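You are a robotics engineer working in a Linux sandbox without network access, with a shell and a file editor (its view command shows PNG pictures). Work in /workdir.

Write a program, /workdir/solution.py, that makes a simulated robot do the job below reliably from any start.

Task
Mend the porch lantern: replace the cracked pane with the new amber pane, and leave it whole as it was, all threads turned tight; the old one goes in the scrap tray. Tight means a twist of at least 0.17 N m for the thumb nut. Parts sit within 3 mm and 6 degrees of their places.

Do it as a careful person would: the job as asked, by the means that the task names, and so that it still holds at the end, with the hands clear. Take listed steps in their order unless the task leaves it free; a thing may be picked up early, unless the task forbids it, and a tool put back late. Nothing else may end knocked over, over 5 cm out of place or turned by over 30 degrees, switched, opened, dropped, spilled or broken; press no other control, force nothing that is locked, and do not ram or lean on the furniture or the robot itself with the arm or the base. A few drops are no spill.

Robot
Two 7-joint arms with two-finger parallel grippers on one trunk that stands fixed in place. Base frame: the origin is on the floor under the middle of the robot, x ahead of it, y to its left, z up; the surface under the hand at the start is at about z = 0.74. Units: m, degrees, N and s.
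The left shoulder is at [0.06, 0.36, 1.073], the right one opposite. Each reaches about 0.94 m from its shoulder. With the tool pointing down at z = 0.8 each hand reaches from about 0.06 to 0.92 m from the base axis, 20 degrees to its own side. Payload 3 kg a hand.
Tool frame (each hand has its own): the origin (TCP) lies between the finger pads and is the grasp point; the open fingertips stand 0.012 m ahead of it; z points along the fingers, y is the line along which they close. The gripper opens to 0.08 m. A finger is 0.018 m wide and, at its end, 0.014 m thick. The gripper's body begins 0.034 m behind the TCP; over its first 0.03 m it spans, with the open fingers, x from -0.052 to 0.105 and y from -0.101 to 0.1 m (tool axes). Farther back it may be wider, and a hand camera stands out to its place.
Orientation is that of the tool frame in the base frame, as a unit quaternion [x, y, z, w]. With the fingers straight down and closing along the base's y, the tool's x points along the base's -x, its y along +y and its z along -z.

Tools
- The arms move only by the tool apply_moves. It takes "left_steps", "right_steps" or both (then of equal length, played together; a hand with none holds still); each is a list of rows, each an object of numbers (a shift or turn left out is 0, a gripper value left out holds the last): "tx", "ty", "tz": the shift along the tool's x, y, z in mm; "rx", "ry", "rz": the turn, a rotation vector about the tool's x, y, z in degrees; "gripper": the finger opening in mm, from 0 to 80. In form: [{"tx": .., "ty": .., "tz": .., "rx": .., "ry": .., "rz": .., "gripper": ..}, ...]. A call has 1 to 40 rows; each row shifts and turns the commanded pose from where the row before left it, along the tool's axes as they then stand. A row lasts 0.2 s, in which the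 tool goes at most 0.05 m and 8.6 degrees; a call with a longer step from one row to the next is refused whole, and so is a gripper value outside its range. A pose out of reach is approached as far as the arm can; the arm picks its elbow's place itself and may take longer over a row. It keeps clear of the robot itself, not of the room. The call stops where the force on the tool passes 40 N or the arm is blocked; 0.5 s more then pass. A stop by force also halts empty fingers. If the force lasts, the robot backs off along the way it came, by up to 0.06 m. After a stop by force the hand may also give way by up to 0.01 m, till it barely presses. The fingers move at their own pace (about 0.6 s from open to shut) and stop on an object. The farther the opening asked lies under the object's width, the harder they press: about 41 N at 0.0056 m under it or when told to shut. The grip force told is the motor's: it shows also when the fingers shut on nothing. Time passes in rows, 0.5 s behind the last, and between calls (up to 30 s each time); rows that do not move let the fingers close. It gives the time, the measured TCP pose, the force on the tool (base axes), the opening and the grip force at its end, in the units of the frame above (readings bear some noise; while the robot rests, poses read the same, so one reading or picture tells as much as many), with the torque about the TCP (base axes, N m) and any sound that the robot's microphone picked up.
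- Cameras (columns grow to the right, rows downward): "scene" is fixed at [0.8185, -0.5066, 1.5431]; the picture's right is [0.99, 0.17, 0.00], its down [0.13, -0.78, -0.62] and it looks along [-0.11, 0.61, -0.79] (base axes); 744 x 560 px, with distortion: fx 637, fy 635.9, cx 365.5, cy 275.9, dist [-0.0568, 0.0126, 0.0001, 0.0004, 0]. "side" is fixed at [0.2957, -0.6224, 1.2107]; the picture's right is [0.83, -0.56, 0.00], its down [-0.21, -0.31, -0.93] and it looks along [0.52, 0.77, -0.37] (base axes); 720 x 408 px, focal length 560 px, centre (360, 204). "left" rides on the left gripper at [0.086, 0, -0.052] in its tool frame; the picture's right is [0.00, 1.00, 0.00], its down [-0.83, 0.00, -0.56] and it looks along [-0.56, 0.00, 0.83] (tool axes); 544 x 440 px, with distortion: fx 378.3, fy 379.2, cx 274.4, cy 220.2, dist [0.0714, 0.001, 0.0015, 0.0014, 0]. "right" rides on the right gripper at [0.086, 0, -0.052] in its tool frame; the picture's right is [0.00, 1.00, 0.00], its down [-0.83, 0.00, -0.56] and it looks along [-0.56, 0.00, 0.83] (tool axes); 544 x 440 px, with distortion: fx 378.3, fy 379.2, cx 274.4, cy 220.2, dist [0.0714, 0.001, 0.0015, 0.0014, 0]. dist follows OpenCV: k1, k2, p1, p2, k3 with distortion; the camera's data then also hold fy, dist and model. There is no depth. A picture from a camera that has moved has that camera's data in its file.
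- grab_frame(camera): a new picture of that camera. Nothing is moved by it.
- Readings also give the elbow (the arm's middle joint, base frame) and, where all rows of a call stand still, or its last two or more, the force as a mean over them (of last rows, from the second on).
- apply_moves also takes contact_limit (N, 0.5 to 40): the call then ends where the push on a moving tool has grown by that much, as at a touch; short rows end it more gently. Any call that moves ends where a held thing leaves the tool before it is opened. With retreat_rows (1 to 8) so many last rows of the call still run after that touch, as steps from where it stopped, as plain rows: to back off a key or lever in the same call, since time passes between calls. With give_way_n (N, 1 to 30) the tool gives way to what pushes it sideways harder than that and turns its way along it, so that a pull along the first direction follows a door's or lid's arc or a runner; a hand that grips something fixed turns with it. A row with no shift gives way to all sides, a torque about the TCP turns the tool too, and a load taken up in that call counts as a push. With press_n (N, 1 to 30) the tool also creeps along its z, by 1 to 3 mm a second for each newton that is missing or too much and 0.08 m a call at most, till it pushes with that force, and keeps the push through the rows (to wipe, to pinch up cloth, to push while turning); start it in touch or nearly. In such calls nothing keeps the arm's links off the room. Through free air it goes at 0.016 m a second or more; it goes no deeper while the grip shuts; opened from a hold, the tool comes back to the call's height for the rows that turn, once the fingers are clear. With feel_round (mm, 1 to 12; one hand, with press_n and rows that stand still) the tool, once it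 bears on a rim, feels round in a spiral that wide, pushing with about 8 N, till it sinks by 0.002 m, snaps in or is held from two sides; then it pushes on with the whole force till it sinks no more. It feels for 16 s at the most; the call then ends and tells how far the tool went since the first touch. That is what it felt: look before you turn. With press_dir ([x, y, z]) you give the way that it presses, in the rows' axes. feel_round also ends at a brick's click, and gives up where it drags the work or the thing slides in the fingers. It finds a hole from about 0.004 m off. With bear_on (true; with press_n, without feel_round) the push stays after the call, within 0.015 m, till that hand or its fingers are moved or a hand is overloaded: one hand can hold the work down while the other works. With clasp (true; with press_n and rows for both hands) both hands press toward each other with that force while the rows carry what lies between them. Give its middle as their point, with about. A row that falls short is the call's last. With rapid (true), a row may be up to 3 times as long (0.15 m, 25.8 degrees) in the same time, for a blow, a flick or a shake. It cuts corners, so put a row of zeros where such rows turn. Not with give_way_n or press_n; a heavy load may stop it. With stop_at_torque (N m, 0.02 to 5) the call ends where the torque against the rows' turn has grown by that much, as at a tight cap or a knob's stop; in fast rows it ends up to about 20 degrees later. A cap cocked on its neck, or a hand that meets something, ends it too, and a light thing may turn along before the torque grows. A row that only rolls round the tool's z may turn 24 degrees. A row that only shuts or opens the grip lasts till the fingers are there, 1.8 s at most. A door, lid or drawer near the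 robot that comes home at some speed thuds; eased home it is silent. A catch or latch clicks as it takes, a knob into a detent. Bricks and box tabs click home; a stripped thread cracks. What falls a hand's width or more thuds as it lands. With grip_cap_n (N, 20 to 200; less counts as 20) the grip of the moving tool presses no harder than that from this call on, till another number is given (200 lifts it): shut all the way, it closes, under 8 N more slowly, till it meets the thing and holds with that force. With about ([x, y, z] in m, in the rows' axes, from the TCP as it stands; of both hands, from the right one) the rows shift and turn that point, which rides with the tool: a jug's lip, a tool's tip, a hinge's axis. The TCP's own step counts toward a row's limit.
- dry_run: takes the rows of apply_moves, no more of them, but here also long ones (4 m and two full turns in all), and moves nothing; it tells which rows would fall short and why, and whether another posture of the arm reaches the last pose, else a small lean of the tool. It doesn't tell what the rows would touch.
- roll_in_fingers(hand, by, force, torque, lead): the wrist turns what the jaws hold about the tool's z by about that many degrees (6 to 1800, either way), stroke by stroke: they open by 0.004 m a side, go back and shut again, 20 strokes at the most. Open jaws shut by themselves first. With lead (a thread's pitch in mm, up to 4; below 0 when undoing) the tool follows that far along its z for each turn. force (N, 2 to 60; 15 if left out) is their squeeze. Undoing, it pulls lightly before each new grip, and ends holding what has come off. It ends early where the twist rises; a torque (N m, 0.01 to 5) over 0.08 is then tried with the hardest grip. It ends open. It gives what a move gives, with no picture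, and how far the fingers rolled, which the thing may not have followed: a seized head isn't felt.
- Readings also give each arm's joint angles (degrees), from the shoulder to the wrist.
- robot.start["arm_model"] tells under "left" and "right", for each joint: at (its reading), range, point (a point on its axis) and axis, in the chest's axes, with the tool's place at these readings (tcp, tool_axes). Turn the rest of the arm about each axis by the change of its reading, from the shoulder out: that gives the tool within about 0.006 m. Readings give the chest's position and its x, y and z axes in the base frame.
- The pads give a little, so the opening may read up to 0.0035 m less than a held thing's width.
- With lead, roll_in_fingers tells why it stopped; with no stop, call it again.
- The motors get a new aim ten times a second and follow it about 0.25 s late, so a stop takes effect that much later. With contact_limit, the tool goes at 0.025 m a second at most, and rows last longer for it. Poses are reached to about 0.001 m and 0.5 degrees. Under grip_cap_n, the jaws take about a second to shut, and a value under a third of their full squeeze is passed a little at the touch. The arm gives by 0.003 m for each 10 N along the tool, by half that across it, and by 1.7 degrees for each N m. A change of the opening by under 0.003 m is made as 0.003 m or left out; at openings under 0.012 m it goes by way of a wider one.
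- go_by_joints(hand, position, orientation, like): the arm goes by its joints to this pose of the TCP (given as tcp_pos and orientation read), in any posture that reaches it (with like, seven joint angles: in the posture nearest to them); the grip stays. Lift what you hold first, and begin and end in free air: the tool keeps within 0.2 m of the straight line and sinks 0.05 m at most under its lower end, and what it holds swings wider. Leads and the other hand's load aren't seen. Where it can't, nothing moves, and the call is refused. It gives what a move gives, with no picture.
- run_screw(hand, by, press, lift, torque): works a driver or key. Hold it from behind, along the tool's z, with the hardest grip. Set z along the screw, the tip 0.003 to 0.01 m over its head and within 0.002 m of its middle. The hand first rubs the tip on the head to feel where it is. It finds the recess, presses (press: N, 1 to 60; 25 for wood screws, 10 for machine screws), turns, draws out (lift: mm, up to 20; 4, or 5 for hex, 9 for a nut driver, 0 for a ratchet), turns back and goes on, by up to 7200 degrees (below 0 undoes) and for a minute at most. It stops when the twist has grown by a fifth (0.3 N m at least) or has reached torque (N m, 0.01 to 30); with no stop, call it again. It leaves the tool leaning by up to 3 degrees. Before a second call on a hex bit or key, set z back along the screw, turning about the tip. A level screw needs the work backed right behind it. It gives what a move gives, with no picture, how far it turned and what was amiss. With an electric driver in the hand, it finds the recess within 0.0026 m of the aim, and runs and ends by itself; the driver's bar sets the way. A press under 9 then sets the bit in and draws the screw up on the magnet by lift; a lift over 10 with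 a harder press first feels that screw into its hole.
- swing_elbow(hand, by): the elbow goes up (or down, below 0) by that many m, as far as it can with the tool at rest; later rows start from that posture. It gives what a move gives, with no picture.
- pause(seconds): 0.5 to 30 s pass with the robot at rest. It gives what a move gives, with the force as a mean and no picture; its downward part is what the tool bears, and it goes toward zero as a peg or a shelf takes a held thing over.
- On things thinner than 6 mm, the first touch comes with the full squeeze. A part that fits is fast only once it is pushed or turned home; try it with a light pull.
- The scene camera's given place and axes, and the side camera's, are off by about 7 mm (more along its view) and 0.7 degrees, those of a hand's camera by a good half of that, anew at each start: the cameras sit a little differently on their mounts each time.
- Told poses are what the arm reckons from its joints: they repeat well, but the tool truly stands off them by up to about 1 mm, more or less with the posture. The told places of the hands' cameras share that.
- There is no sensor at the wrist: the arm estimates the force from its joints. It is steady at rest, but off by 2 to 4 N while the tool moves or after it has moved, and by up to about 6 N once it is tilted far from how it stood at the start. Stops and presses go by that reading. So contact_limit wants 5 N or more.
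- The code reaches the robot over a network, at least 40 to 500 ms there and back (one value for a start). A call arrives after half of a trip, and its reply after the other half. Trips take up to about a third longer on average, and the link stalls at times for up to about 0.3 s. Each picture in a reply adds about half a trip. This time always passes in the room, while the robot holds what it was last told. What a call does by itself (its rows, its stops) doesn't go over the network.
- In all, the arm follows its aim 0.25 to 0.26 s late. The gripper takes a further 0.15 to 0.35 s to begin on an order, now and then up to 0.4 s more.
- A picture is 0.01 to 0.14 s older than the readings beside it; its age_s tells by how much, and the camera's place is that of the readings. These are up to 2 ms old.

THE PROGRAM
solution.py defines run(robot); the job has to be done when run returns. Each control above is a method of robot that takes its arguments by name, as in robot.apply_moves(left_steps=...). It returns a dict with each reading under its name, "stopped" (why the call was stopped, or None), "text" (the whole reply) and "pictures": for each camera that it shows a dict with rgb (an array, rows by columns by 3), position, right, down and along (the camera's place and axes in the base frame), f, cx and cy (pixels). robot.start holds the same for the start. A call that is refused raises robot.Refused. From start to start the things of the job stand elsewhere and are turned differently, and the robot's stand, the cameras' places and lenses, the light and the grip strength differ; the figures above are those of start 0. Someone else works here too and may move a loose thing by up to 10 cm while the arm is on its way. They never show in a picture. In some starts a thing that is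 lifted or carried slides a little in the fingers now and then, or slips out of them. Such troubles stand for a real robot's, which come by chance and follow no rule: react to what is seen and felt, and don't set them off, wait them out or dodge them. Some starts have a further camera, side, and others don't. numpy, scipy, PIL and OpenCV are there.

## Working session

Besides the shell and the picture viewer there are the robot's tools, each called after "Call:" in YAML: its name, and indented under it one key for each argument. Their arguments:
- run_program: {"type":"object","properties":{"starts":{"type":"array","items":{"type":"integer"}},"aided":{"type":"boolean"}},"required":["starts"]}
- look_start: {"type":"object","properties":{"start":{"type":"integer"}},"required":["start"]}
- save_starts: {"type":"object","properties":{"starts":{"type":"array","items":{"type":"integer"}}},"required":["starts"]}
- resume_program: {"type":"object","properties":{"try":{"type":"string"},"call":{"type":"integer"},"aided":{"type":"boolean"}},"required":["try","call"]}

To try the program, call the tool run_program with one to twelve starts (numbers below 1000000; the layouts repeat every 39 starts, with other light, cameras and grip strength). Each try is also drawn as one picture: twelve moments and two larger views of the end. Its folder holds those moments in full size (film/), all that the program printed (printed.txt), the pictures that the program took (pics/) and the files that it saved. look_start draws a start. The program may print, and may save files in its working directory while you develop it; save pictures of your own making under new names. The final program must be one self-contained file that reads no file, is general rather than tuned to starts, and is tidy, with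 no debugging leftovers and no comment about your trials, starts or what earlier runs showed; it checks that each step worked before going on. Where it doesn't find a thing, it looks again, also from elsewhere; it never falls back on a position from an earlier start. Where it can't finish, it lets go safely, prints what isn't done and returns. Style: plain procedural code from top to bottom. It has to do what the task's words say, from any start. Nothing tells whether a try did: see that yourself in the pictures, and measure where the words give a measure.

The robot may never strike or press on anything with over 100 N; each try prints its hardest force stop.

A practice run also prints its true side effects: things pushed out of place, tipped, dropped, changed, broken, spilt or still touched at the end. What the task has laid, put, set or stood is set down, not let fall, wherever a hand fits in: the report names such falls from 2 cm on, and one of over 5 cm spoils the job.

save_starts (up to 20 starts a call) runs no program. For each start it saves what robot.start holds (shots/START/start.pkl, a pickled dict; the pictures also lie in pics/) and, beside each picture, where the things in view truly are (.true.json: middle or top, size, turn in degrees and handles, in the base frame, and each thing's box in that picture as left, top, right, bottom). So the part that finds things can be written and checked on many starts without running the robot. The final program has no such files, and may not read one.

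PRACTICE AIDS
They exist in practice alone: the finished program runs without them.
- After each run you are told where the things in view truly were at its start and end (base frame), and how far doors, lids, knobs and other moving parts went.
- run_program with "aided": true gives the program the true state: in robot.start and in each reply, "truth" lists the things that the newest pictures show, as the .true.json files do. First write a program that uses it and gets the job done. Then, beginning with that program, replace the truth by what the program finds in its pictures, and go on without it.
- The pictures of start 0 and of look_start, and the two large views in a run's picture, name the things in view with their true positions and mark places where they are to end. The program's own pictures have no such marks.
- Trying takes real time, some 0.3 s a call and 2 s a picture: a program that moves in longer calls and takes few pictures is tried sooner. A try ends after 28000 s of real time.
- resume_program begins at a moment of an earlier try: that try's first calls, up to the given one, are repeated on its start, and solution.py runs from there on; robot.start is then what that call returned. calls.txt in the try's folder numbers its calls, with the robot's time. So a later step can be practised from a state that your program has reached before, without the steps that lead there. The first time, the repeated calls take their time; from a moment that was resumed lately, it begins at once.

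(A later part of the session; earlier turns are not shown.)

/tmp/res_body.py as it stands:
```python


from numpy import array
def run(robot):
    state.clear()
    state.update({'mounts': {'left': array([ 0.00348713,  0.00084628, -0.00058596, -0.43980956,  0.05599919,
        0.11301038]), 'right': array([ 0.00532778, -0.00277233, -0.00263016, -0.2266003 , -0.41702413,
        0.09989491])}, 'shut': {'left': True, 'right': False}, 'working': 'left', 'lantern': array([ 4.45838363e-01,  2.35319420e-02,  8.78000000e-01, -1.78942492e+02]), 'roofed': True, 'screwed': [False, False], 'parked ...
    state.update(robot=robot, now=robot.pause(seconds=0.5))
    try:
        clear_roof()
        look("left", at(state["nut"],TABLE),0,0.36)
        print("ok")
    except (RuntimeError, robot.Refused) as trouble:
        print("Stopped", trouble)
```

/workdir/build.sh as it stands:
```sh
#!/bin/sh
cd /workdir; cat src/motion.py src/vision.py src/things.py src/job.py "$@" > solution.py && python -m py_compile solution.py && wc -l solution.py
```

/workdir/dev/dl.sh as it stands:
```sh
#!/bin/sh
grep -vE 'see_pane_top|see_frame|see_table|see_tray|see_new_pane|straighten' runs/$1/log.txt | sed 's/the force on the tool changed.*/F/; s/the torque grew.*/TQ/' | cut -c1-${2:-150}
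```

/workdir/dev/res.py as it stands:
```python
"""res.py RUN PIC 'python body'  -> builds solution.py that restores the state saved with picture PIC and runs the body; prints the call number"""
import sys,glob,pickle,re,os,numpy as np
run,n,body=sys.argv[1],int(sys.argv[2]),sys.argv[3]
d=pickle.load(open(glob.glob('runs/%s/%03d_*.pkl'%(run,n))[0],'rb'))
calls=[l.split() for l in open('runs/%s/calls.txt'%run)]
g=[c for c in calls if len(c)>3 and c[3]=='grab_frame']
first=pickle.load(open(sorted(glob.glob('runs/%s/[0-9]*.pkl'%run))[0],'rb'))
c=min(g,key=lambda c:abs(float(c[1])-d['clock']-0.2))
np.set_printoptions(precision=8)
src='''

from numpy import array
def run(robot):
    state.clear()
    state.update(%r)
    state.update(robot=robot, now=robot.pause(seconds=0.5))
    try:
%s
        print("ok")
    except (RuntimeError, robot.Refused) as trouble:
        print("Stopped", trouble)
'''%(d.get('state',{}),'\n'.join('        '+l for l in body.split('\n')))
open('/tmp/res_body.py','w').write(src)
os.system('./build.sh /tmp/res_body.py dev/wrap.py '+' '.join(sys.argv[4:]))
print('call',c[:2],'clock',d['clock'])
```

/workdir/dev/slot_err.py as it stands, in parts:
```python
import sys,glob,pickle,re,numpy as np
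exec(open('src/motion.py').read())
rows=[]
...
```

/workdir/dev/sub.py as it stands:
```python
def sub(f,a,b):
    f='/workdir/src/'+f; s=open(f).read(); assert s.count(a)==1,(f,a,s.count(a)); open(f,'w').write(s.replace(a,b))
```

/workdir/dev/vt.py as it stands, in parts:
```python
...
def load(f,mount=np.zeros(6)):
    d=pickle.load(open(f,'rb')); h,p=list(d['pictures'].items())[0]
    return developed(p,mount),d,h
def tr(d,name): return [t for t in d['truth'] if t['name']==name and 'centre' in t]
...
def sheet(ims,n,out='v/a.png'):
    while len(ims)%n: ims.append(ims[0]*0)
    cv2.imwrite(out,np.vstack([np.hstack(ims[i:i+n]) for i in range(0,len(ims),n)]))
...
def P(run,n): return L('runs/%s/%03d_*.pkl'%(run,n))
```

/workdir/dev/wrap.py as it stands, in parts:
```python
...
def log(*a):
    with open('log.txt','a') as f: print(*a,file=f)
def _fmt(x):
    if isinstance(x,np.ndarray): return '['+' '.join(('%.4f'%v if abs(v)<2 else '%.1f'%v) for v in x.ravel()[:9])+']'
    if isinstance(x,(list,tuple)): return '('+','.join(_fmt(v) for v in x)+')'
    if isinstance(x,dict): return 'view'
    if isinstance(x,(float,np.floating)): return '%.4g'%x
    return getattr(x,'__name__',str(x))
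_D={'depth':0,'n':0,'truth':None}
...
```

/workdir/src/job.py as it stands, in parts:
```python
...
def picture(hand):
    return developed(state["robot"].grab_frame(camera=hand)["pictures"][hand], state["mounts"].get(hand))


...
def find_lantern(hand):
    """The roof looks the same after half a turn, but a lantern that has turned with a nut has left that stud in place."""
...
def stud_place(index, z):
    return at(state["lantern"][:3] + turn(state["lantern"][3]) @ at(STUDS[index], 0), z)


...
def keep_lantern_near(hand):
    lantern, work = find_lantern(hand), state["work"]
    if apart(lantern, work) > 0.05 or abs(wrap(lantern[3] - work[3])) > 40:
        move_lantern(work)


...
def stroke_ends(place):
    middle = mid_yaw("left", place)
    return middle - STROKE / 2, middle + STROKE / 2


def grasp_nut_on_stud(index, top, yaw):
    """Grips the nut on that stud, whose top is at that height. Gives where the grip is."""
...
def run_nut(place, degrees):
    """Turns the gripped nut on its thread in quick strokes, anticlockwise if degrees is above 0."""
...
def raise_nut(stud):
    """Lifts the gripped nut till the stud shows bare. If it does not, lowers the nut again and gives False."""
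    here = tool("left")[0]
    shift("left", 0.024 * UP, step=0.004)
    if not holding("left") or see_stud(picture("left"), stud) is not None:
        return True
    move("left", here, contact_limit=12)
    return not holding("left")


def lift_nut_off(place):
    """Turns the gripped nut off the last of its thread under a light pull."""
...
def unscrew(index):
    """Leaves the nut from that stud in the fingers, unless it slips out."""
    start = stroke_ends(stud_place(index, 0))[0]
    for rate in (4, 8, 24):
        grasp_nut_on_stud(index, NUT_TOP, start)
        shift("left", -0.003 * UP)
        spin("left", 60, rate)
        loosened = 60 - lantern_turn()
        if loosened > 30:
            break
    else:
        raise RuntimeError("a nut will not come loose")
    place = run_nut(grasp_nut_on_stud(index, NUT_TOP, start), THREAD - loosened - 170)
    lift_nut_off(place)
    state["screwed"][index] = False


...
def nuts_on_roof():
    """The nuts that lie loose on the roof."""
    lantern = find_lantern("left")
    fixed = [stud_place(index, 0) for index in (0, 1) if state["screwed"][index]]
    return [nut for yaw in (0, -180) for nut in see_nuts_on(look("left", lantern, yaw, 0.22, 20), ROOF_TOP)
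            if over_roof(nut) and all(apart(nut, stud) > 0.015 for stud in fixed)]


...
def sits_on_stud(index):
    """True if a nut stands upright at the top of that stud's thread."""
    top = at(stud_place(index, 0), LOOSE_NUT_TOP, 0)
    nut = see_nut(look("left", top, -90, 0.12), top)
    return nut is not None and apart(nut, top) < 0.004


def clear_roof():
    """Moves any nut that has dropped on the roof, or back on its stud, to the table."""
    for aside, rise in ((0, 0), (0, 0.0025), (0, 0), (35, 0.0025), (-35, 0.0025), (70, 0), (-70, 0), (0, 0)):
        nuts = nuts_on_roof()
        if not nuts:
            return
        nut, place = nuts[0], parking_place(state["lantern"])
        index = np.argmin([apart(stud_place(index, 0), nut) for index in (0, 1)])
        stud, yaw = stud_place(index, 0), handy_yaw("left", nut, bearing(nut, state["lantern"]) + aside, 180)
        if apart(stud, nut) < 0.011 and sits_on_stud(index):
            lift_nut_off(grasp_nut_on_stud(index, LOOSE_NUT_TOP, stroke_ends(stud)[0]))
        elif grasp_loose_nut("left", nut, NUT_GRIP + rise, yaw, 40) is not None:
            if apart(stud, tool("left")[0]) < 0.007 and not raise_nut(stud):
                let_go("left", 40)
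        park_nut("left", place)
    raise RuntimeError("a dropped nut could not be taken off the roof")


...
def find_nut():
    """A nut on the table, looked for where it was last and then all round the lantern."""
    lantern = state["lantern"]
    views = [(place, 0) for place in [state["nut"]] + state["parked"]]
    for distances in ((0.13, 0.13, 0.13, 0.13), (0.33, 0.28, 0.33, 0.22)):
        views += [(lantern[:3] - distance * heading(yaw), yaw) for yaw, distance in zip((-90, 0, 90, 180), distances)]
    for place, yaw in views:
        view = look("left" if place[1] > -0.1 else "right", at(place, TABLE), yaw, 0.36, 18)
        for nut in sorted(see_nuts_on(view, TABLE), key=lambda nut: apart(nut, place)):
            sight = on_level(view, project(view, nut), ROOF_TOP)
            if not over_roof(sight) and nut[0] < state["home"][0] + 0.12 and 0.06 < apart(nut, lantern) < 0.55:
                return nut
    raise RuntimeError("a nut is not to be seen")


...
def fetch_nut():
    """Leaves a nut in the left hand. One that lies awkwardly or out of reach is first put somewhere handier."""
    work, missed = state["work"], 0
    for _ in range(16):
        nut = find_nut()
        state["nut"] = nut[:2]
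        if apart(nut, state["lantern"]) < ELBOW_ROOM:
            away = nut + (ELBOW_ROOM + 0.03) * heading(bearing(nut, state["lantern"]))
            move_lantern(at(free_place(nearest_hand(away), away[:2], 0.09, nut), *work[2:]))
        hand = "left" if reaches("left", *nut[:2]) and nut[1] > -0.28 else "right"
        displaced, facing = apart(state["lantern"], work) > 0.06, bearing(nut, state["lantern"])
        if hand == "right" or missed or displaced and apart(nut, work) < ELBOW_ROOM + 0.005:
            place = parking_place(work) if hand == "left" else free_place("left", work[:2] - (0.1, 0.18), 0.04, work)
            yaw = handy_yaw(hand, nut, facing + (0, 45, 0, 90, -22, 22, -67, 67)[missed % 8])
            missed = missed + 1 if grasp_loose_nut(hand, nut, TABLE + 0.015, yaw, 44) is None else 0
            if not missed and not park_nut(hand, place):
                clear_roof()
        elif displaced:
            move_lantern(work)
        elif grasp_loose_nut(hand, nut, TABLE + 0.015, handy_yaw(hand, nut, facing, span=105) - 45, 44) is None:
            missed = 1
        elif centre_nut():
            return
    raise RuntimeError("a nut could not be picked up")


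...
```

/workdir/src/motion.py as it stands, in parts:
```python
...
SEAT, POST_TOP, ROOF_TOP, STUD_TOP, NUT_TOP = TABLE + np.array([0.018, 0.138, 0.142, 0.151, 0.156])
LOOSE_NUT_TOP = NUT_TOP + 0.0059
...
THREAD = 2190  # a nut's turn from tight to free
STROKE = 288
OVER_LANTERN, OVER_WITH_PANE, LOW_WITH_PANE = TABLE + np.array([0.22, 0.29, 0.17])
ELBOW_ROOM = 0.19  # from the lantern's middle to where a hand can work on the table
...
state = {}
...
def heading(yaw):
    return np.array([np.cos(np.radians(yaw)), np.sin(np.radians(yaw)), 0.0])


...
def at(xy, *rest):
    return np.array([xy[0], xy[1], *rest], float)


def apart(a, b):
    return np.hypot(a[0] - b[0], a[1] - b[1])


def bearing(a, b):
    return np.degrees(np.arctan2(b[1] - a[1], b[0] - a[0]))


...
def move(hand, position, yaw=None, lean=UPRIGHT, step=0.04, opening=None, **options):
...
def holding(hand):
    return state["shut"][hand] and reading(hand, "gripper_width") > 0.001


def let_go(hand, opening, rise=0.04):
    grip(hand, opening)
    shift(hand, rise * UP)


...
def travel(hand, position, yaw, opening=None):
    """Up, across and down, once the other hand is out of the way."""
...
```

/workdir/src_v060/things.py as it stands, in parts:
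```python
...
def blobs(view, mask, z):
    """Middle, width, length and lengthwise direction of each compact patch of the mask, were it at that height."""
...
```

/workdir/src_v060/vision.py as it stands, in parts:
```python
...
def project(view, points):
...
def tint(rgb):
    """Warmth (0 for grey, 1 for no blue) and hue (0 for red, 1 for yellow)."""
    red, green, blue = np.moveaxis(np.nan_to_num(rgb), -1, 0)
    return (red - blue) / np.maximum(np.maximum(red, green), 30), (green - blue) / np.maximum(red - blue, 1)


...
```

Call:
resume_program:
  try: "061_start89"
  call: 233
  aided: true

```text
start 89: the program ran to its end; ended at 531 s after 45 calls; force stops 0; side effects: lantern frame was pushed out of place; picture: runs/063_start89/film.png
truly, at the start (base frame, m): amber pane middle [0.801, 0.171, 0.807], turned -28.0 degrees; amber pane middle [0.678, -0.001, 0.817], turned 0.0 degrees; amber pane middle [0.724, 0.045, 0.817], turned 90.0 degrees; amber pane middle [0.678, 0.091, 0.817], turned -180.0 degrees; lantern roof middle [0.678, 0.045, 0.905], turned -90.0 degrees; thumb nut middle [0.632, 0.091, 0.889], turned -90.0 degrees; thumb nut middle [0.724, -0.001, 0.889], turned -90.0 degrees; cracked pane middle [0.632, 0.045, 0.817], turned -90.0 degrees; scrap tray top [0.708, -0.19, 0.744], turned -90.0 degrees; pine blank middle [0.698, 0.333, 0.749], turned 0.0 degrees; aluminum fence middle [0.698, 0.417, 0.766], turned 0.0 degrees; lantern frame middle [0.678, 0.045, 0.815], turned -90.0 degrees; pane stand middle [0.802, 0.174, 0.755], turned -28.0 degrees; stop peg middle [0.658, 0.468, 0.767], turned -90.0 degrees; scrap tray middle [0.708, -0.19, 0.752], turned -90.0 degrees; peg holder middle [0.698, 0.44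, 0.75], turned -90.0 degrees
truly, at the end (base frame, m): amber pane middle [0.801, 0.171, 0.807], turned -28.0 degrees; amber pane middle [0.417, 0.112, 0.817], turned -109.0 degrees; amber pane middle [0.505, 0.081, 0.817], turned 71.0 degrees; lantern roof middle [0.461, 0.096, 0.905], turned 161.0 degrees; thumb nut middle [0.435, 0.274, 0.747], turned 159.0 degrees; thumb nut middle [0.386, 0.219, 0.747], turned 112.0 degrees; cracked pane middle [0.476, 0.14, 0.817], turned 161.0 degrees; scrap tray top [0.708, -0.19, 0.744], turned -90.0 degrees; lantern frame middle [0.461, 0.096, 0.815], turned 161.0 degrees
ok
clock 530.9 pics 12 cpu 4
```

```bash
cd /workdir && sh dev/dl.sh 063_start89 120; cat > /tmp/a.py <<'E'
import glob,pickle
for f in sorted(glob.glob('runs/063_start89/*.pkl'))[4:9]:
    d=pickle.load(open(f,'rb')); print(f[-24:],d['clock'],d['left_tcp_pos'],d['left_gripper_width'],[(t['name'][:5],t['centre'],t['tilt'],round(t['yaw'])) for t in d['truth'] if t['name'] in('thumb nut','lantern roof') and t['centre'][2]>0.8])
E
python /tmp/a.py; cat runs/063_start89/calls.txt | sed -n '250,270p' | tr '\n' ';'
```

```text
> clear_roof t449
 see_roof #1 [0.4468 0.0244 0.8779 -178.4] q0.92 T:roof d[0.8, -0.6] z0.905 y92 t0
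 see_nuts_on #2 ([0.4004 0.0708 0.8910])
 see_nuts_on #3 ([0.3966 0.0702 0.8910])
 free_place #4 [0.3861 0.2188]
 see_nut #5 [0.3996 0.0686 0.9019 20.3] q0.42 T:nut d[0.6, -0.4] z0.895 y-101 t0
 see_nut #6 [0.4001 0.0686 0.9019 43.3] q0.73 T:nut d[1.1, -0.4] z0.895 y-101 t0
 grasp ok t480 [0.4002 0.0687 0.9041] w0.0228
 > lift_nut_off t480 [0.4001 0.0686 0.9039]
  see_stud #7 [0.4000 0.0674 0.8910]
  ! t509 l [0.3860 0.2187 0.7562] y-0 w0.0214 F
 set_down #7 True
 see_roof #8 [0.4621 0.0954 0.8783 -109.4] q0.90 T:roof d[1.1, -0.6] z0.905 y161 t0
 see_roof #9 [0.4623 0.0953 0.8781 -109.4] q0.97 T:roof d[1.3, -0.7] z0.905 y161 t0
 see_nuts_on #10 ()
 see_nuts_on #11 ()
t89/005_sits_on_stud.pkl 468.9 [0.3987, 0.047, 0.9698] 0.0 [('lante', [0.446, 0.025, 0.905], 0, 92), ('thumb', [0.399, 0.069, 0.895], 0, -101)]
06_grasp_nut_on_stud.pkl 474.5 [0.3993, 0.0696, 0.9538] 0.034 [('lante', [0.446, 0.025, 0.905], 0, 92), ('thumb', [0.399, 0.069, 0.895], 0, -101)]
tart89/007_raise_nut.pkl 494.5 [0.3999, 0.0684, 0.9291] 0.0214 [('lante', [0.458, 0.097, 0.905], 0, 161), ('thumb', [0.4, 0.069, 0.92], 0, 170)]
t89/008_find_lantern.pkl 514.8 [0.4418, 0.0252, 0.9968] 0.0394 [('lante', [0.461, 0.096, 0.905], 0, 161)]
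t89/009_find_lantern.pkl 517.6 [0.458, 0.0949, 0.996] 0.0394 [('lante', [0.461, 0.096, 0.905], 0, 161)]
250 475.7 s apply_moves;251 476.6 s apply_moves;252 478.8 s apply_moves;253 480.0 s apply_moves;254 481.2 s apply_moves;255 482.0 s apply_moves;256 482.8 s apply_moves;257 483.9 s apply_moves;258 484.7 s apply_moves;259 492.5 s apply_moves;260 494.5 s apply_moves;261 494.6 s grab_frame;262 495.7 s apply_moves;263 498.0 s apply_moves;264 505.6 s apply_moves;265 508.6 s apply_moves;266 509.8 s apply_moves;267 511.0 s apply_moves;268 512.4 s apply_moves;269 514.8 s apply_moves;270 514.8 s grab_frame;
```

```bash
cd /workdir && python dev/res.py 061_start89 44 'find_lantern("left")
p=grasp_nut_on_stud(1, LOOSE_NUT_TOP, stroke_ends(stud_place(1,0))[0])
print(raise_nut(p))
print([(t["name"],t["centre"],t["tilt"],t["yaw"]) for t in _D["truth"] if t["name"] in("thumb nut","lantern roof")])'
```

```text
1627 solution.py
call ['233', '447.6'] clock 447.5
```

Call:
resume_program:
  try: "061_start89"
  call: 233
  aided: true

```text
start 89: the program ran to its end; ended at 467 s after 14 calls; force stops 0; side effects: lantern frame was pushed out of place; lantern nut1 is still touched; picture: runs/064_start89/film.png
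truly, at the start (base frame, m): amber pane middle [0.801, 0.171, 0.807], turned -28.0 degrees; amber pane middle [0.678, -0.001, 0.817], turned 0.0 degrees; amber pane middle [0.724, 0.045, 0.817], turned 90.0 degrees; amber pane middle [0.678, 0.091, 0.817], turned -180.0 degrees; lantern roof middle [0.678, 0.045, 0.905], turned -90.0 degrees; thumb nut middle [0.632, 0.091, 0.889], turned -90.0 degrees; thumb nut middle [0.724, -0.001, 0.889], turned -90.0 degrees; cracked pane middle [0.632, 0.045, 0.817], turned -90.0 degrees; scrap tray top [0.708, -0.19, 0.744], turned -90.0 degrees; pine blank middle [0.698, 0.333, 0.749], turned 0.0 degrees; aluminum fence middle [0.698, 0.417, 0.766], turned 0.0 degrees; lantern frame middle [0.678, 0.045, 0.815], turned -90.0 degrees; pane stand middle [0.802, 0.174, 0.755], turned -28.0 degrees; stop peg middle [0.658, 0.468, 0.767], turned -90.0 degrees; scrap tray middle [0.708, -0.19, 0.752], turned -90.0 degrees; peg holder middle [0.698, 0.44, 0.75], turned -90.0 degrees
truly, at the end (base frame, m): amber pane middle [0.801, 0.171, 0.807], turned -28.0 degrees; amber pane middle [0.445, 0.073, 0.817], turned -179.0 degrees; amber pane middle [0.446, -0.02, 0.817], turned 1.0 degrees; lantern roof middle [0.445, 0.026, 0.905], turned 91.0 degrees; thumb nut middle [0.435, 0.274, 0.747], turned 159.0 degrees; thumb nut middle [0.399, 0.07, 0.919], turned -102.0 degrees; cracked pane middle [0.492, 0.027, 0.817], turned 91.0 degrees; scrap tray top [0.708, -0.19, 0.744], turned -90.0 degrees; lantern frame middle [0.446, 0.027, 0.815], turned 91.0 degrees; pine blank middle [0.698, 0.333, 0.749], turned 0.0 degrees; scrap tray middle [0.708, -0.19, 0.752], turned -90.0 degrees; pane stand middle [0.802, 0.174, 0.755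], turned -28.0 degrees
True
[('lantern roof', [0.445, 0.026, 0.905], 0, 91.0), ('thumb nut', [0.435, 0.274, 0.747], 0, 159.0), ('thumb nut', [0.399, 0.07, 0.919], 1, -102.0)]
ok
clock 467.1 pics 3 cpu 1
```

```bash
cd /workdir && cat > /tmp/e.py <<'E'
exec(open('dev/sub.py').read())
sub('job.py','''            lift_nut_off(grasp_nut_on_stud(index, LOOSE_NUT_TOP, stroke_ends(stud)[0]))
''','''            stud = grasp_nut_on_stud(index, LOOSE_NUT_TOP, stroke_ends(stud)[0])
            if not raise_nut(stud):
                lift_nut_off(stud)
''')
sub('job.py','''        index = np.argmin([apart(stud_place(index, 0), nut) for index in (0, 1)])
''','''        index = int(apart(stud_place(1, 0), nut) < apart(stud_place(0, 0), nut))
''')
E
python /tmp/e.py; cat > /tmp/body.txt <<'E'
find_lantern("left")
rng=np.random.default_rng(5)
clear_roof()
for k in range(9):
    keep_lantern_near("left")
    fetch_nut()
    s=stud_place(k%2,0); a=rng.uniform(0,360); r=(0.002,0.005,0.009,0.003,0.014,0.007,0.001,0.02,0.004)[k]
    p=at(s+r*heading(a),rng.uniform(0.912,0.935))
    travel("left",p,rng.uniform(-120,30)); let_go("left",36,0.06); picture("left")
    log("DROP",k,r,"%.3f"%p[2],[(np.round((np.array(t["centre"][:2])-s[:2])*1000).tolist(),t["centre"][2],t["tilt"]) for t in _D["truth"] if t["name"]=="thumb nut" and apart(t["centre"],s)<0.15])
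    state["nut"]=s[:2]
    clear_roof()
    log("LANTERN",_fmt(state["lantern"]))
E
python dev/res.py 061_start89 44 "$(cat /tmp/body.txt)"
```

```text
1638 solution.py
call ['233', '447.6'] clock 447.5
```

Call:
resume_program:
  try: "061_start89"
  call: 233
  aided: true

```text
start 89: the program ran to its end; ended at 696 s after 148 calls; force stops 0; side effects: lantern frame was pushed out of place; picture: runs/065_start89/film.png
truly, at the start (base frame, m): amber pane middle [0.801, 0.171, 0.807], turned -28.0 degrees; amber pane middle [0.678, -0.001, 0.817], turned 0.0 degrees; amber pane middle [0.724, 0.045, 0.817], turned 90.0 degrees; amber pane middle [0.678, 0.091, 0.817], turned -180.0 degrees; lantern roof middle [0.678, 0.045, 0.905], turned -90.0 degrees; thumb nut middle [0.632, 0.091, 0.889], turned -90.0 degrees; thumb nut middle [0.724, -0.001, 0.889], turned -90.0 degrees; cracked pane middle [0.632, 0.045, 0.817], turned -90.0 degrees; scrap tray top [0.708, -0.19, 0.744], turned -90.0 degrees; pine blank middle [0.698, 0.333, 0.749], turned 0.0 degrees; aluminum fence middle [0.698, 0.417, 0.766], turned 0.0 degrees; lantern frame middle [0.678, 0.045, 0.815], turned -90.0 degrees; pane stand middle [0.802, 0.174, 0.755], turned -28.0 degrees; stop peg middle [0.658, 0.468, 0.767], turned -90.0 degrees; scrap tray middle [0.708, -0.19, 0.752], turned -90.0 degrees; peg holder middle [0.698, 0.44, 0.75], turned -90.0 degrees
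truly, at the end (base frame, m): amber pane middle [0.801, 0.171, 0.807], turned -28.0 degrees; amber pane middle [0.459, 0.047, 0.817], turned 178.0 degrees; amber pane middle [0.455, -0.045, 0.817], turned -3.0 degrees; lantern roof middle [0.457, 0.001, 0.905], turned 88.0 degrees; thumb nut middle [0.435, 0.274, 0.747], turned 159.0 degrees; thumb nut middle [0.501, -0.047, 0.895], turned 15.0 degrees; cracked pane middle [0.503, -0.001, 0.817], turned 88.0 degrees; scrap tray top [0.708, -0.19, 0.744], turned -90.0 degrees; lantern frame middle [0.457, 0.001, 0.815], turned 88.0 degrees; scrap tray middle [0.708, -0.19, 0.752], turned -90.0 degrees; pane stand middle [0.802, 0.174, 0.755], turned -28.0 degrees; bit organizer leaflet middle [0.447, -0.065, 0.533], turned -90.0 degrees; pine blank middle [0.698, 0.333, 0.749], turned 0.0 degrees
Stopped the fingers have lost the nut on its stud
clock 696.0 pics 34 cpu 11
```

```bash
cd /workdir && sh dev/dl.sh 065_start89 130 | grep -vE 'see_roof|free_place' | tail -42
```

```text
> clear_roof t450
 see_nuts_on #3 ([0.4004 0.0707 0.8910])
 see_nuts_on #4 ([0.3965 0.0702 0.8910])
 see_nut #6 [0.4000 0.0688 0.9019 6.2] q0.42 T:nut d[1.0, -0.2] z0.895 y-101 t0
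 see_nut #7 [0.4000 0.0687 0.9019 43.4] q0.69 T:nut d[1.0, -0.3] z0.895 y-101 t0
 grasp ok t480 [0.3999 0.0688 0.9036] w0.0228
 see_stud #8 [0.4009 0.0686 0.8910]
  ! t487 l [0.3946 0.1333 0.9600] y-131 w0.0 the held thing left the tool; the commanded pose is 
 set_down #8 False
 see_nuts_on #10 ()
 see_nuts_on #11 ()
> fetch_nut t507
 see_nuts_on #13 ([0.4352 0.2730 0.7490],[0.3920 0.1280 0.7490])
 > move_lantern t518 [0.4945 -0.1287 0.8780 180.0]
  grasp ok t531 [0.4462 0.0258 0.9158] w0.033
 see_nuts_on #19 ([0.3922 0.1282 0.7490])
 grasp ok t566 [0.3920 0.1288 0.7557] w0.0228
  ! t581 l [0.3865 0.2188 0.7553] y0 w0.0228 F
 set_down #19 True
 see_nuts_on #20 ([0.4358 0.2730 0.7490],[0.3866 0.2181 0.7490])
 > move_lantern t586 [0.4441 0.0248 0.8780 180.0]
  grasp ok t600 [0.4935 -0.1278 0.9157] w0.033
 see_nuts_on #24 ([0.4791 -0.0266 0.7490],[0.4364 0.2724 0.7490],[0.3872 0.2177 0.7490])
 see_nuts_on #25 ([0.3866 0.2183 0.7490])
 grasp ok t638 [0.3870 0.2185 0.7549] w0.0214
 > centre_nut t638
  see_nut #26 [0.3877 0.2187 0.7540 6.1] q0.44 T:nut d[1.7, -0.3] z0.747 y38 t0
 centre_nut #26 True
DROP 0 0.002 0.931 [([1.0, -1.0], 0.895, 0)]
> clear_roof t657
 see_nuts_on #29 ([0.4961 -0.0242 0.8910])
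 see_nuts_on #30 ([0.4898 -0.0238 0.8910])
 see_nut #32 [0.4903 -0.0214 0.9019 23.4] q0.44 T:nut d[0.3, -0.4] z0.895 y24 t0
 see_nut #33 [0.4907 -0.0218 0.9019 3.9] q0.38 T:nut d[0.7, -0.8] z0.895 y24 t0
 grasp ok t689 [0.4905 -0.0216 0.9035] w0.0214
 see_stud #34 None
 ! t692 l [0.4921 -0.0225 0.9264] y-230 w0.0214 F
 > lift_nut_off t692 [0.4907 -0.0218 0.9039]
```

```bash
cd /workdir && cat > /tmp/a.py <<'E'
exec(open('dev/vt.py').read())
ims=[]
for n in (33,34):
    v,d,h=P('065_start89',n); print(d['left_tcp_pos'],d['left_wrist_force'],[(t['name'][:5],t['centre'],t['tilt'],round(t['yaw'])) for t in d['truth'] if t['name'] in('thumb nut','lantern roof')])
    ims.append(np.ascontiguousarray(list(d['pictures'].values())[0]['rgb'][:,:,::-1]))
sheet(ims,2)
E
python /tmp/a.py
```

```text
[0.4894, -0.0216, 0.9543] [3.0, -1.3, -0.5] [('lante', [0.443, 0.025, 0.905], 0, 90), ('thumb', [0.435, 0.274, 0.747], 0, 159), ('thumb', [0.49, -0.021, 0.895], 0, 24)]
[0.4907, -0.0218, 0.9269] [1.1, -1.9, -9.7] [('lante', [0.443, 0.025, 0.917], 10, 90), ('thumb', [0.435, 0.274, 0.747], 0, 159), ('thumb', [0.49, -0.022, 0.918], 10, 17)]
```

View /workdir/v/a.png

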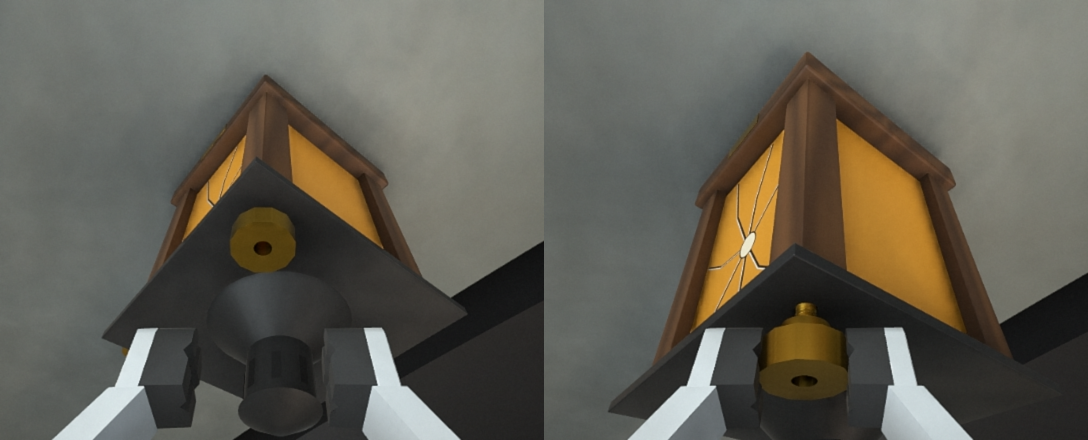

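```bash
cd /workdir && cat > /tmp/e.py <<'E'
exec(open('dev/sub.py').read())
sub('job.py','''            stud = grasp_nut_on_stud(index, LOOSE_NUT_TOP, stroke_ends(stud)[0])
            if not raise_nut(stud):
                lift_nut_off(stud)
''','''            lift_nut_off(run_nut(grasp_nut_on_stud(index, LOOSE_NUT_TOP, stroke_ends(stud)[1]), -LAST_TURN))
''')
sub('job.py','''    move("left", here, contact_limit=12)
    return not holding("left")''','''    move("left", here, step=0.003)
    return not holding("left")''')
sub('job.py',"THREAD - loosened - 170)","THREAD - loosened - LAST_TURN)")
sub('motion.py',"STROKE = 288\n","LAST_TURN = 170  # the part of it that is undone under a pull\nSTROKE = 288\n")
E
python /tmp/e.py; python dev/res.py 061_start89 44 "$(cat /tmp/body.txt)"
```

```text
1637 solution.py
call ['233', '447.6'] clock 447.5
```

Call:
resume_program:
  try: "061_start89"
  call: 233
  aided: true

```text
start 89: the program ran to its end; ended at 1130 s after 381 calls; force stops 0; side effects: lantern frame was pushed out of place; picture: runs/066_start89/film.png
truly, at the start (base frame, m): amber pane middle [0.801, 0.171, 0.807], turned -28.0 degrees; amber pane middle [0.678, -0.001, 0.817], turned 0.0 degrees; amber pane middle [0.724, 0.045, 0.817], turned 90.0 degrees; amber pane middle [0.678, 0.091, 0.817], turned -180.0 degrees; lantern roof middle [0.678, 0.045, 0.905], turned -90.0 degrees; thumb nut middle [0.632, 0.091, 0.889], turned -90.0 degrees; thumb nut middle [0.724, -0.001, 0.889], turned -90.0 degrees; cracked pane middle [0.632, 0.045, 0.817], turned -90.0 degrees; scrap tray top [0.708, -0.19, 0.744], turned -90.0 degrees; pine blank middle [0.698, 0.333, 0.749], turned 0.0 degrees; aluminum fence middle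 [0.698, 0.417, 0.766], turned 0.0 degrees; lantern frame middle [0.678, 0.045, 0.815], turned -90.0 degrees; pane stand middle [0.802, 0.174, 0.755], turned -28.0 degrees; stop peg middle [0.658, 0.468, 0.767], turned -90.0 degrees; scrap tray middle [0.708, -0.19, 0.752], turned -90.0 degrees; peg holder middle [0.698, 0.44, 0.75], turned -90.0 degrees
truly, at the end (base frame, m): amber pane middle [0.801, 0.171, 0.807], turned -28.0 degrees; amber pane middle [0.443, 0.073, 0.817], turned 178.0 degrees; amber pane middle [0.441, -0.02, 0.817], turned -1.0 degrees; lantern roof middle [0.442, 0.026, 0.905], turned 89.0 degrees; thumb nut middle [0.435, 0.273, 0.747], turned 159.0 degrees; thumb nut middle [0.377, 0.218, 0.751], turned 2.0 degrees; cracked pane middle [0.488, 0.025, 0.817], turned 89.0 degrees; scrap tray top [0.708, -0.19, 0.744], turned -90.0 degrees; lantern frame middle [0.442, 0.026, 0.815], turned 89.0 degrees; pine blank middle [0.698, 0.333, 0.749], turned 0.0 degrees; stop peg middle [0.658, 0.468, 0.767], turned -90.0 degrees; aluminum fence middle [0.698, 0.417, 0.766], turned 0.0 degrees; star knob middle [0.565, 0.556, 0.752], turned 81.0 degrees; peg holder middle [0.698, 0.44, 0.75], turned -90.0 degrees; pane stand middle [0.802, 0.174, 0.755], turned -28.0 degrees; bit organizer leaflet middle [0.447, -0.065, 0.533], turned -90.0 degrees
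Stopped a dropped nut could not be taken off the roof
clock 1130.0 pics 96 cpu 23
```

```bash
cd /workdir && sh dev/dl.sh 066_start89 130 | grep -vE 'see_roof|free_place|see_nuts_on #[0-9]+ \(\)|centre_nut|set_down.*True|  see_nut ' | cut -c1-110 | awk '/DROP 0/{p=1} p' | head -70
```

```text
DROP 0 0.002 0.931 [([28.0, -49.0], 0.749, 47)]
> clear_roof t566
LANTERN [0.4484 0.0230 0.8780 -178.2]
> fetch_nut t584
 see_nuts_on #21 ([0.5258 -0.0723 0.7490])
 > move_lantern t587 [0.3712 0.1786 0.8780 180.0]
  grasp ok t608 [0.4485 0.0237 0.9159] w0.0326
 see_nuts_on #27 ([0.5263 -0.0702 0.7490])
 grasp ok t642 [0.5260 -0.0696 0.7553] w0.0211
  ! t650 l [0.5121 0.2628 0.9608] y-16 w0.0 the held thing left the tool; the commanded pose is 
 set_down #27 False
 > clear_roof t653
 see_nuts_on #31 ([0.5497 0.5124 0.7490])
 > move_lantern t670 [0.4441 0.0248 0.8780 180.0]
  grasp ok t688 [0.3715 0.1786 0.9155] w0.0326
 see_nuts_on #35 ([0.5487 0.5140 0.7490])
 see_nuts_on #36 ([0.5483 0.5133 0.7490])
 grasp ok t725 [0.5483 0.5138 0.7581] w0.0136
  > turn_nut_over t734 False
    ! t754 l [0.4206 0.4173 0.7573] y99 w0.0214 F
   > roll_nut t756 [0.4201 0.4168] 98.97 (-0.003,0,0.007)
    ! t760 l [0.4215 0.4100 0.7565] y99 w0.0405 F
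    ! t769 l [0.4195 0.4202 0.7560] y99 w0.0214 F
 see_nuts_on #39 ([0.4361 0.2725 0.7490],[0.4205 0.4165 0.7490])
 see_nuts_on #40 ([0.4203 0.4166 0.7490])
 grasp ok t792 [0.4208 0.4165 0.7545] w0.0218
DROP 1 0.005 0.913 [([1.0, 11.0], 0.892, 55)]
> clear_roof t812
 see_nuts_on #44 ([0.3979 0.0799 0.8910])
 see_nuts_on #45 ([0.3991 0.0786 0.8910])
 see_nut #47 None q0.27
 see_nuts_on #48 ([0.3998 0.0811 0.8910])
 grasp ok t840 [0.3998 0.0817 0.9027] w0.0207
  ! t854 l [0.3864 0.2186 0.7588] y0 w0.0207 F
LANTERN [0.4433 0.0253 0.8780 -181.2]
> fetch_nut t873
 see_nuts_on #53 ([0.4354 0.2732 0.7490],[0.3896 0.2110 0.7490])
 see_nuts_on #54 ([0.3897 0.2108 0.7490])
 grasp ok t895 [0.3897 0.2110 0.7551] w0.0224
DROP 2 0.009 0.913 [([-20.0, 10.0], 0.893, 90)]
> clear_roof t913
 see_nuts_on #58 ([0.4749 -0.0163 0.8910])
 see_nuts_on #59 ([0.4666 -0.0129 0.8910])
 grasp MISS t939 [0.4765 -0.0149 0.9617] w0.0405
 see_nuts_on #63 ([0.4750 -0.0164 0.8910])
 see_nuts_on #64 ([0.4668 -0.0129 0.8910])
 grasp MISS t960 [0.4748 -0.0167 0.9635] w0.0405
 see_nuts_on #69 ([0.4671 -0.0126 0.8910])
 grasp MISS t978 [0.4660 -0.0121 0.9618] w0.0405
 see_nuts_on #74 ([0.4669 -0.0128 0.8910])
 grasp MISS t999 [0.4659 -0.0135 0.9634] w0.0405
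 see_nuts_on #79 ([0.4671 -0.0128 0.8910])
 see_nuts_on #81 ([0.4680 -0.0143 0.8910])
 grasp ok t1026 [0.4680 -0.0143 0.9038] w0.0136
  ! t1027 l [0.4685 -0.0147 0.9593] y-93 w0.0 the held thing left the tool; the commanded pose is 
 set_down #81 False
 see_nuts_on #84 ([0.4651 -0.0129 0.8910])
 see_nuts_on #86 ([0.4632 -0.0122 0.8910])
 ! t1060 l [0.4638 -0.0115 0.9425] y-170 w0.0401 F
 grasp MISS t1062 [0.4629 -0.0110 0.9816] w0.0401
 see_nuts_on #88 ([0.4676 -0.0126 0.8910])
 see_nuts_on #89 ([0.4644 -0.0124 0.8910])
 see_nuts_on #91 ([0.4638 -0.0128 0.8910])
 ! t1087 l [0.4636 -0.0129 0.9408] y-127 w0.0401 F
 grasp MISS t1089 [0.4638 -0.0128 0.9810] w0.0401
 see_nuts_on #94 ([0.4647 -0.0123 0.8910])
 see_nuts_on #96 ([0.4679 -0.0148 0.8910])
 grasp ok t1114 [0.4683 -0.0154 0.9013] w0.0136
  ! t1128 l [0.3859 0.2184 0.7587] y-0 w0.0136 F
```

```bash
cd /workdir && cat > /tmp/a.py <<'E'
exec(open('dev/vt.py').read())
ims=[]
for n in (58,59,61,66,71,76,81,86,91,96):
    v,d,h=P('066_start89',n); ts=[t for t in tr(d,'thumb nut') if t['centre'][2]>0.8]
    c=project(v,np.array(ts[0]['centre']) if ts else np.array([0.468,-0.013,0.893])).astype(int)
    warmth,hue=tint(v['rgb'])
    bl=[(np.round(b[0][:2],3).tolist(),round(b[1]*1000),round(b[2]*1000)) for b in blobs(v,(warmth>0.33)&(hue>0.59),ROOF_TOP+0.009) if apart(b[0],(0.468,-0.013))<0.03]
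    print(n,[(t['centre'],t['tilt'],round(t['yaw'])) for t in ts],bl)
    im=np.clip(255*(np.clip(v['rgb'],0,255)/255)**0.75,0,255).astype(np.uint8)[:,:,::-1]
    im=cv2.copyMakeBorder(im,80,80,80,80,0)[c[1]:c[1]+160,c[0]:c[0]+160]
    ims.append(cv2.resize(im,(240,240),interpolation=cv2.INTER_CUBIC))
sheet(ims,5)
E
python /tmp/a.py
```

```text
58 [([0.468, -0.012, 0.893], 90, -112)] [([0.475, -0.016], 22, 23)]
59 [([0.468, -0.012, 0.893], 90, -112)] [([0.467, -0.013], 21, 24), ([0.49, -0.02], 8, 9)]
61 [([0.468, -0.012, 0.893], 90, -112)] []
66 [([0.468, -0.012, 0.893], 90, -112)] []
71 [([0.468, -0.012, 0.893], 90, -112)] []
76 [([0.468, -0.012, 0.893], 90, -112)] []
81 [([0.468, -0.012, 0.893], 90, -112)] [([0.488, -0.017], 7, 10), ([0.468, -0.014], 18, 24)]
86 [([0.466, -0.012, 0.893], 90, -93)] [([0.463, -0.012], 24, 25), ([0.491, -0.02], 7, 10)]
91 [([0.465, -0.011, 0.893], 90, -93)] [([0.464, -0.013], 21, 25), ([0.49, -0.018], 7, 10)]
96 [([0.465, -0.011, 0.893], 90, -93)] [([0.485, -0.017], 7, 10), ([0.468, -0.015], 16, 24)]
```

View /workdir/v/a.png

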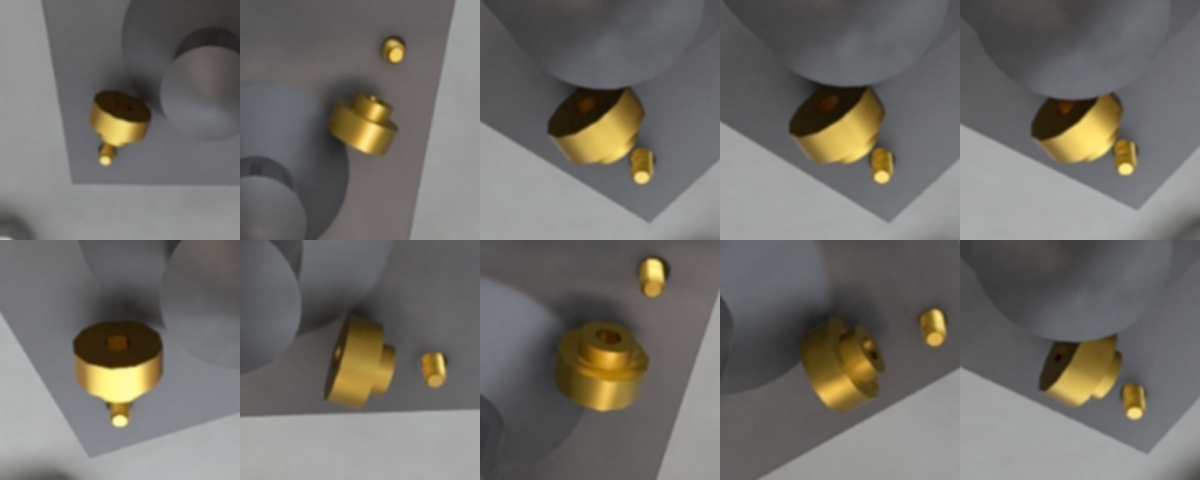

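```bash
cd /workdir && cat > /tmp/e.py <<'E'
exec(open('dev/sub.py').read())
sub('job.py','''    for aside, rise in ((0, 0), (0, 0.0025), (0, 0), (35, 0.0025), (-35, 0.0025), (70, 0), (-70, 0), (0, 0)):
''','''    for aside, rise in zip((0, 180, 25, -25, 0) * 2, (0, 0.0025) * 5):
''')
sub('job.py','bearing(nut, state["lantern"]) + aside, 180)','bearing(nut, state["lantern"]) + aside)')
sub('job.py','for yaw in (0, -180) for nut in see_nuts_on','for yaw in (0, -90, -180) for nut in see_nuts_on')
sub('job.py','''    """A nut on the table, looked for where it was last and then all round the lantern."""
    lantern = state["lantern"]
    views = [(place, 0) for place in [state["nut"]] + state["parked"]]
    for distances in ((0.13, 0.13, 0.13, 0.13), (0.33, 0.28, 0.33, 0.22)):
        views += [(lantern[:3] - distance * heading(yaw), yaw) for yaw, distance in zip((-90, 0, 90, 180), distances)]
''','''    """A nut on the table, looked for where it was last and then all round the lantern, or None."""
    lantern = state["lantern"]
    views = [(place, 0) for place in [state["nut"]] + state["parked"]]
    for distances in ((0.13, 0.13, 0.13, 0.13), (0.33, 0.28, 0.33, 0.22)):
        views += [(lantern[:3] - distance * heading(yaw), yaw) for yaw, distance in zip((-90, 0, 90, 180), distances)]
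''')
sub('job.py','''                return nut
    raise RuntimeError("a nut is not to be seen")
''','''                return nut
    return None
''')
sub('job.py','''        nut = find_nut()
        state["nut"] = nut[:2]
''','''        nut = find_nut()
        if nut is None:
            clear_roof()
            nut = find_nut()
        if nut is None:
            raise RuntimeError("a nut is not to be seen")
        state["nut"] = nut[:2]
''')
E
python /tmp/e.py; sed -i 's/default_rng(5)/default_rng(6)/; s/range(9)/range(12)/; s/r=(0.002,0.005,0.009,0.003,0.014,0.007,0.001,0.02,0.004)\[k\]/r=(0.001,0.005,0.009,0.003,0.014,0.007,0.0,0.02,0.004,0.012,0.002,0.008)[k]/' /tmp/body.txt; python dev/res.py 061_start89 44 "$(cat /tmp/body.txt)"
```

```text
1642 solution.py
call ['233', '447.6'] clock 447.5
```

Call:
resume_program:
  try: "061_start89"
  call: 233
  aided: true

```text
start 89: the program ran to its end; ended at 2445 s after 1135 calls; force stops 0; side effects: lantern frame was pushed out of place; picture: runs/067_start89/film.png
truly, at the start (base frame, m): amber pane middle [0.801, 0.171, 0.807], turned -28.0 degrees; amber pane middle [0.678, -0.001, 0.817], turned 0.0 degrees; amber pane middle [0.724, 0.045, 0.817], turned 90.0 degrees; amber pane middle [0.678, 0.091, 0.817], turned -180.0 degrees; lantern roof middle [0.678, 0.045, 0.905], turned -90.0 degrees; thumb nut middle [0.632, 0.091, 0.889], turned -90.0 degrees; thumb nut middle [0.724, -0.001, 0.889], turned -90.0 degrees; cracked pane middle [0.632, 0.045, 0.817], turned -90.0 degrees; scrap tray top [0.708, -0.19, 0.744], turned -90.0 degrees; pine blank middle [0.698, 0.333, 0.749], turned 0.0 degrees; aluminum fence middle [0.698, 0.417, 0.766], turned 0.0 degrees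; lantern frame middle [0.678, 0.045, 0.815], turned -90.0 degrees; pane stand middle [0.802, 0.174, 0.755], turned -28.0 degrees; stop peg middle [0.658, 0.468, 0.767], turned -90.0 degrees; scrap tray middle [0.708, -0.19, 0.752], turned -90.0 degrees; peg holder middle [0.698, 0.44, 0.75], turned -90.0 degrees
truly, at the end (base frame, m): amber pane middle [0.801, 0.171, 0.807], turned -28.0 degrees; amber pane middle [0.444, 0.066, 0.817], turned 177.0 degrees; amber pane middle [0.439, -0.026, 0.817], turned -3.0 degrees; lantern roof middle [0.441, 0.019, 0.905], turned 87.0 degrees; thumb nut middle [0.435, 0.257, 0.747], turned -45.0 degrees; thumb nut middle [0.396, 0.315, 0.747], turned 178.0 degrees; cracked pane middle [0.488, 0.017, 0.817], turned 87.0 degrees; scrap tray top [0.708, -0.19, 0.744], turned -90.0 degrees; lantern frame middle [0.441, 0.02, 0.815], turned 87.0 degrees
ok
clock 2445.2 pics 243 cpu 41
```

```bash
cd /workdir && grep -E 'DROP|LANTERN|MISS|left the tool|lift_nut_off t|see_stud #[0-9]+ None' runs/067_start89/log.txt | sed 's/the held thing left.*/SLIP/; s/^ *//' | cut -c1-70 | tr '\n' ';' | sed 's/DROP/\nDROP/g'
```

```text
> lift_nut_off t486 [0.3997 0.0684 0.9035];
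DROP 0 0.001 0.920 [([-13.0, -9.0], 0.893, 90)];LANTERN [0.4686 0.0071 0.8780 -182.8];! t685 l [0.3785 0.2205 0.9040] y-112 w0.0 SLIP;
DROP 1 0.005 0.935 [([-88.0, 37.0], 0.747, 0)];LANTERN [0.4682 0.0066 0.8780 -182.9];
DROP 2 0.009 0.920 [([-5.0, -11.0], 0.89, 15)];LANTERN [0.4671 0.0059 0.8780 -183.8];! t966 l [0.4271 0.0761 0.9599] y3 w0.0 SLIP;
DROP 3 0.003 0.913 [([-88.0, 37.0], 0.747, 0), ([3.0, 54.0], 0.747, 0);LANTERN [0.4673 0.0059 0.8780 -183.8];! t1044 l [0.4277 0.1095 0.8820] y-74 w0.0 SLIP;
DROP 4 0.014 0.935 [];LANTERN [0.4446 0.0240 0.8780 -179.5];
DROP 5 0.007 0.913 [([-62.0, 23.0], 0.747, 0), ([1.0, -12.0], 0.891, 4;LANTERN [0.4438 0.0243 0.8780 -178.5];! t1561 l [0.4270 0.4073 0.8342] y-42 w0.0 SLIP;
DROP 6 0.0 0.922 [([-1.0, -0.0], 0.895, 0)];> lift_nut_off t1652 [0.4911 -0.0212 0.9035];LANTERN [0.4447 0.0238 0.8780 -177.7];
DROP 7 0.02 0.916 [([-61.0, 24.0], 0.747, 0), ([14.0, 14.0], 0.889, 0);LANTERN [0.4449 0.0240 0.8780 -177.8];
DROP 8 0.004 0.924 [([1.0, -131.0], 0.747, 0)];LANTERN [0.4448 0.0239 0.8780 -177.8];! t1918 l [0.4885 -0.1126 0.9606] y-224 w0.0 SLIP;! t2039 l [0.4351 0.3106 0.8669] y-48 w0.0 SLIP;
DROP 9 0.012 0.915 [([-41.0, 19.0], 0.747, 0)];LANTERN [0.4230 0.0264 0.8780 -180.1];
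DROP 10 0.002 0.919 [([-10.0, -6.0], 0.893, 64)];LANTERN [0.4413 0.0208 0.8780 -183.1];
DROP 11 0.008 0.922 [([29.0, -17.0], 0.895, 145)];LANTERN [0.4422 0.0187 0.8780 -183.3];
```

```bash
cd /workdir && ./build.sh dev/wrap.py && rm -rf src_v060 && cp -r src src_v068 && rm -rf runs/06[2-6]_* runs/05[0-5]_*
```

```text
1616 solution.py
```

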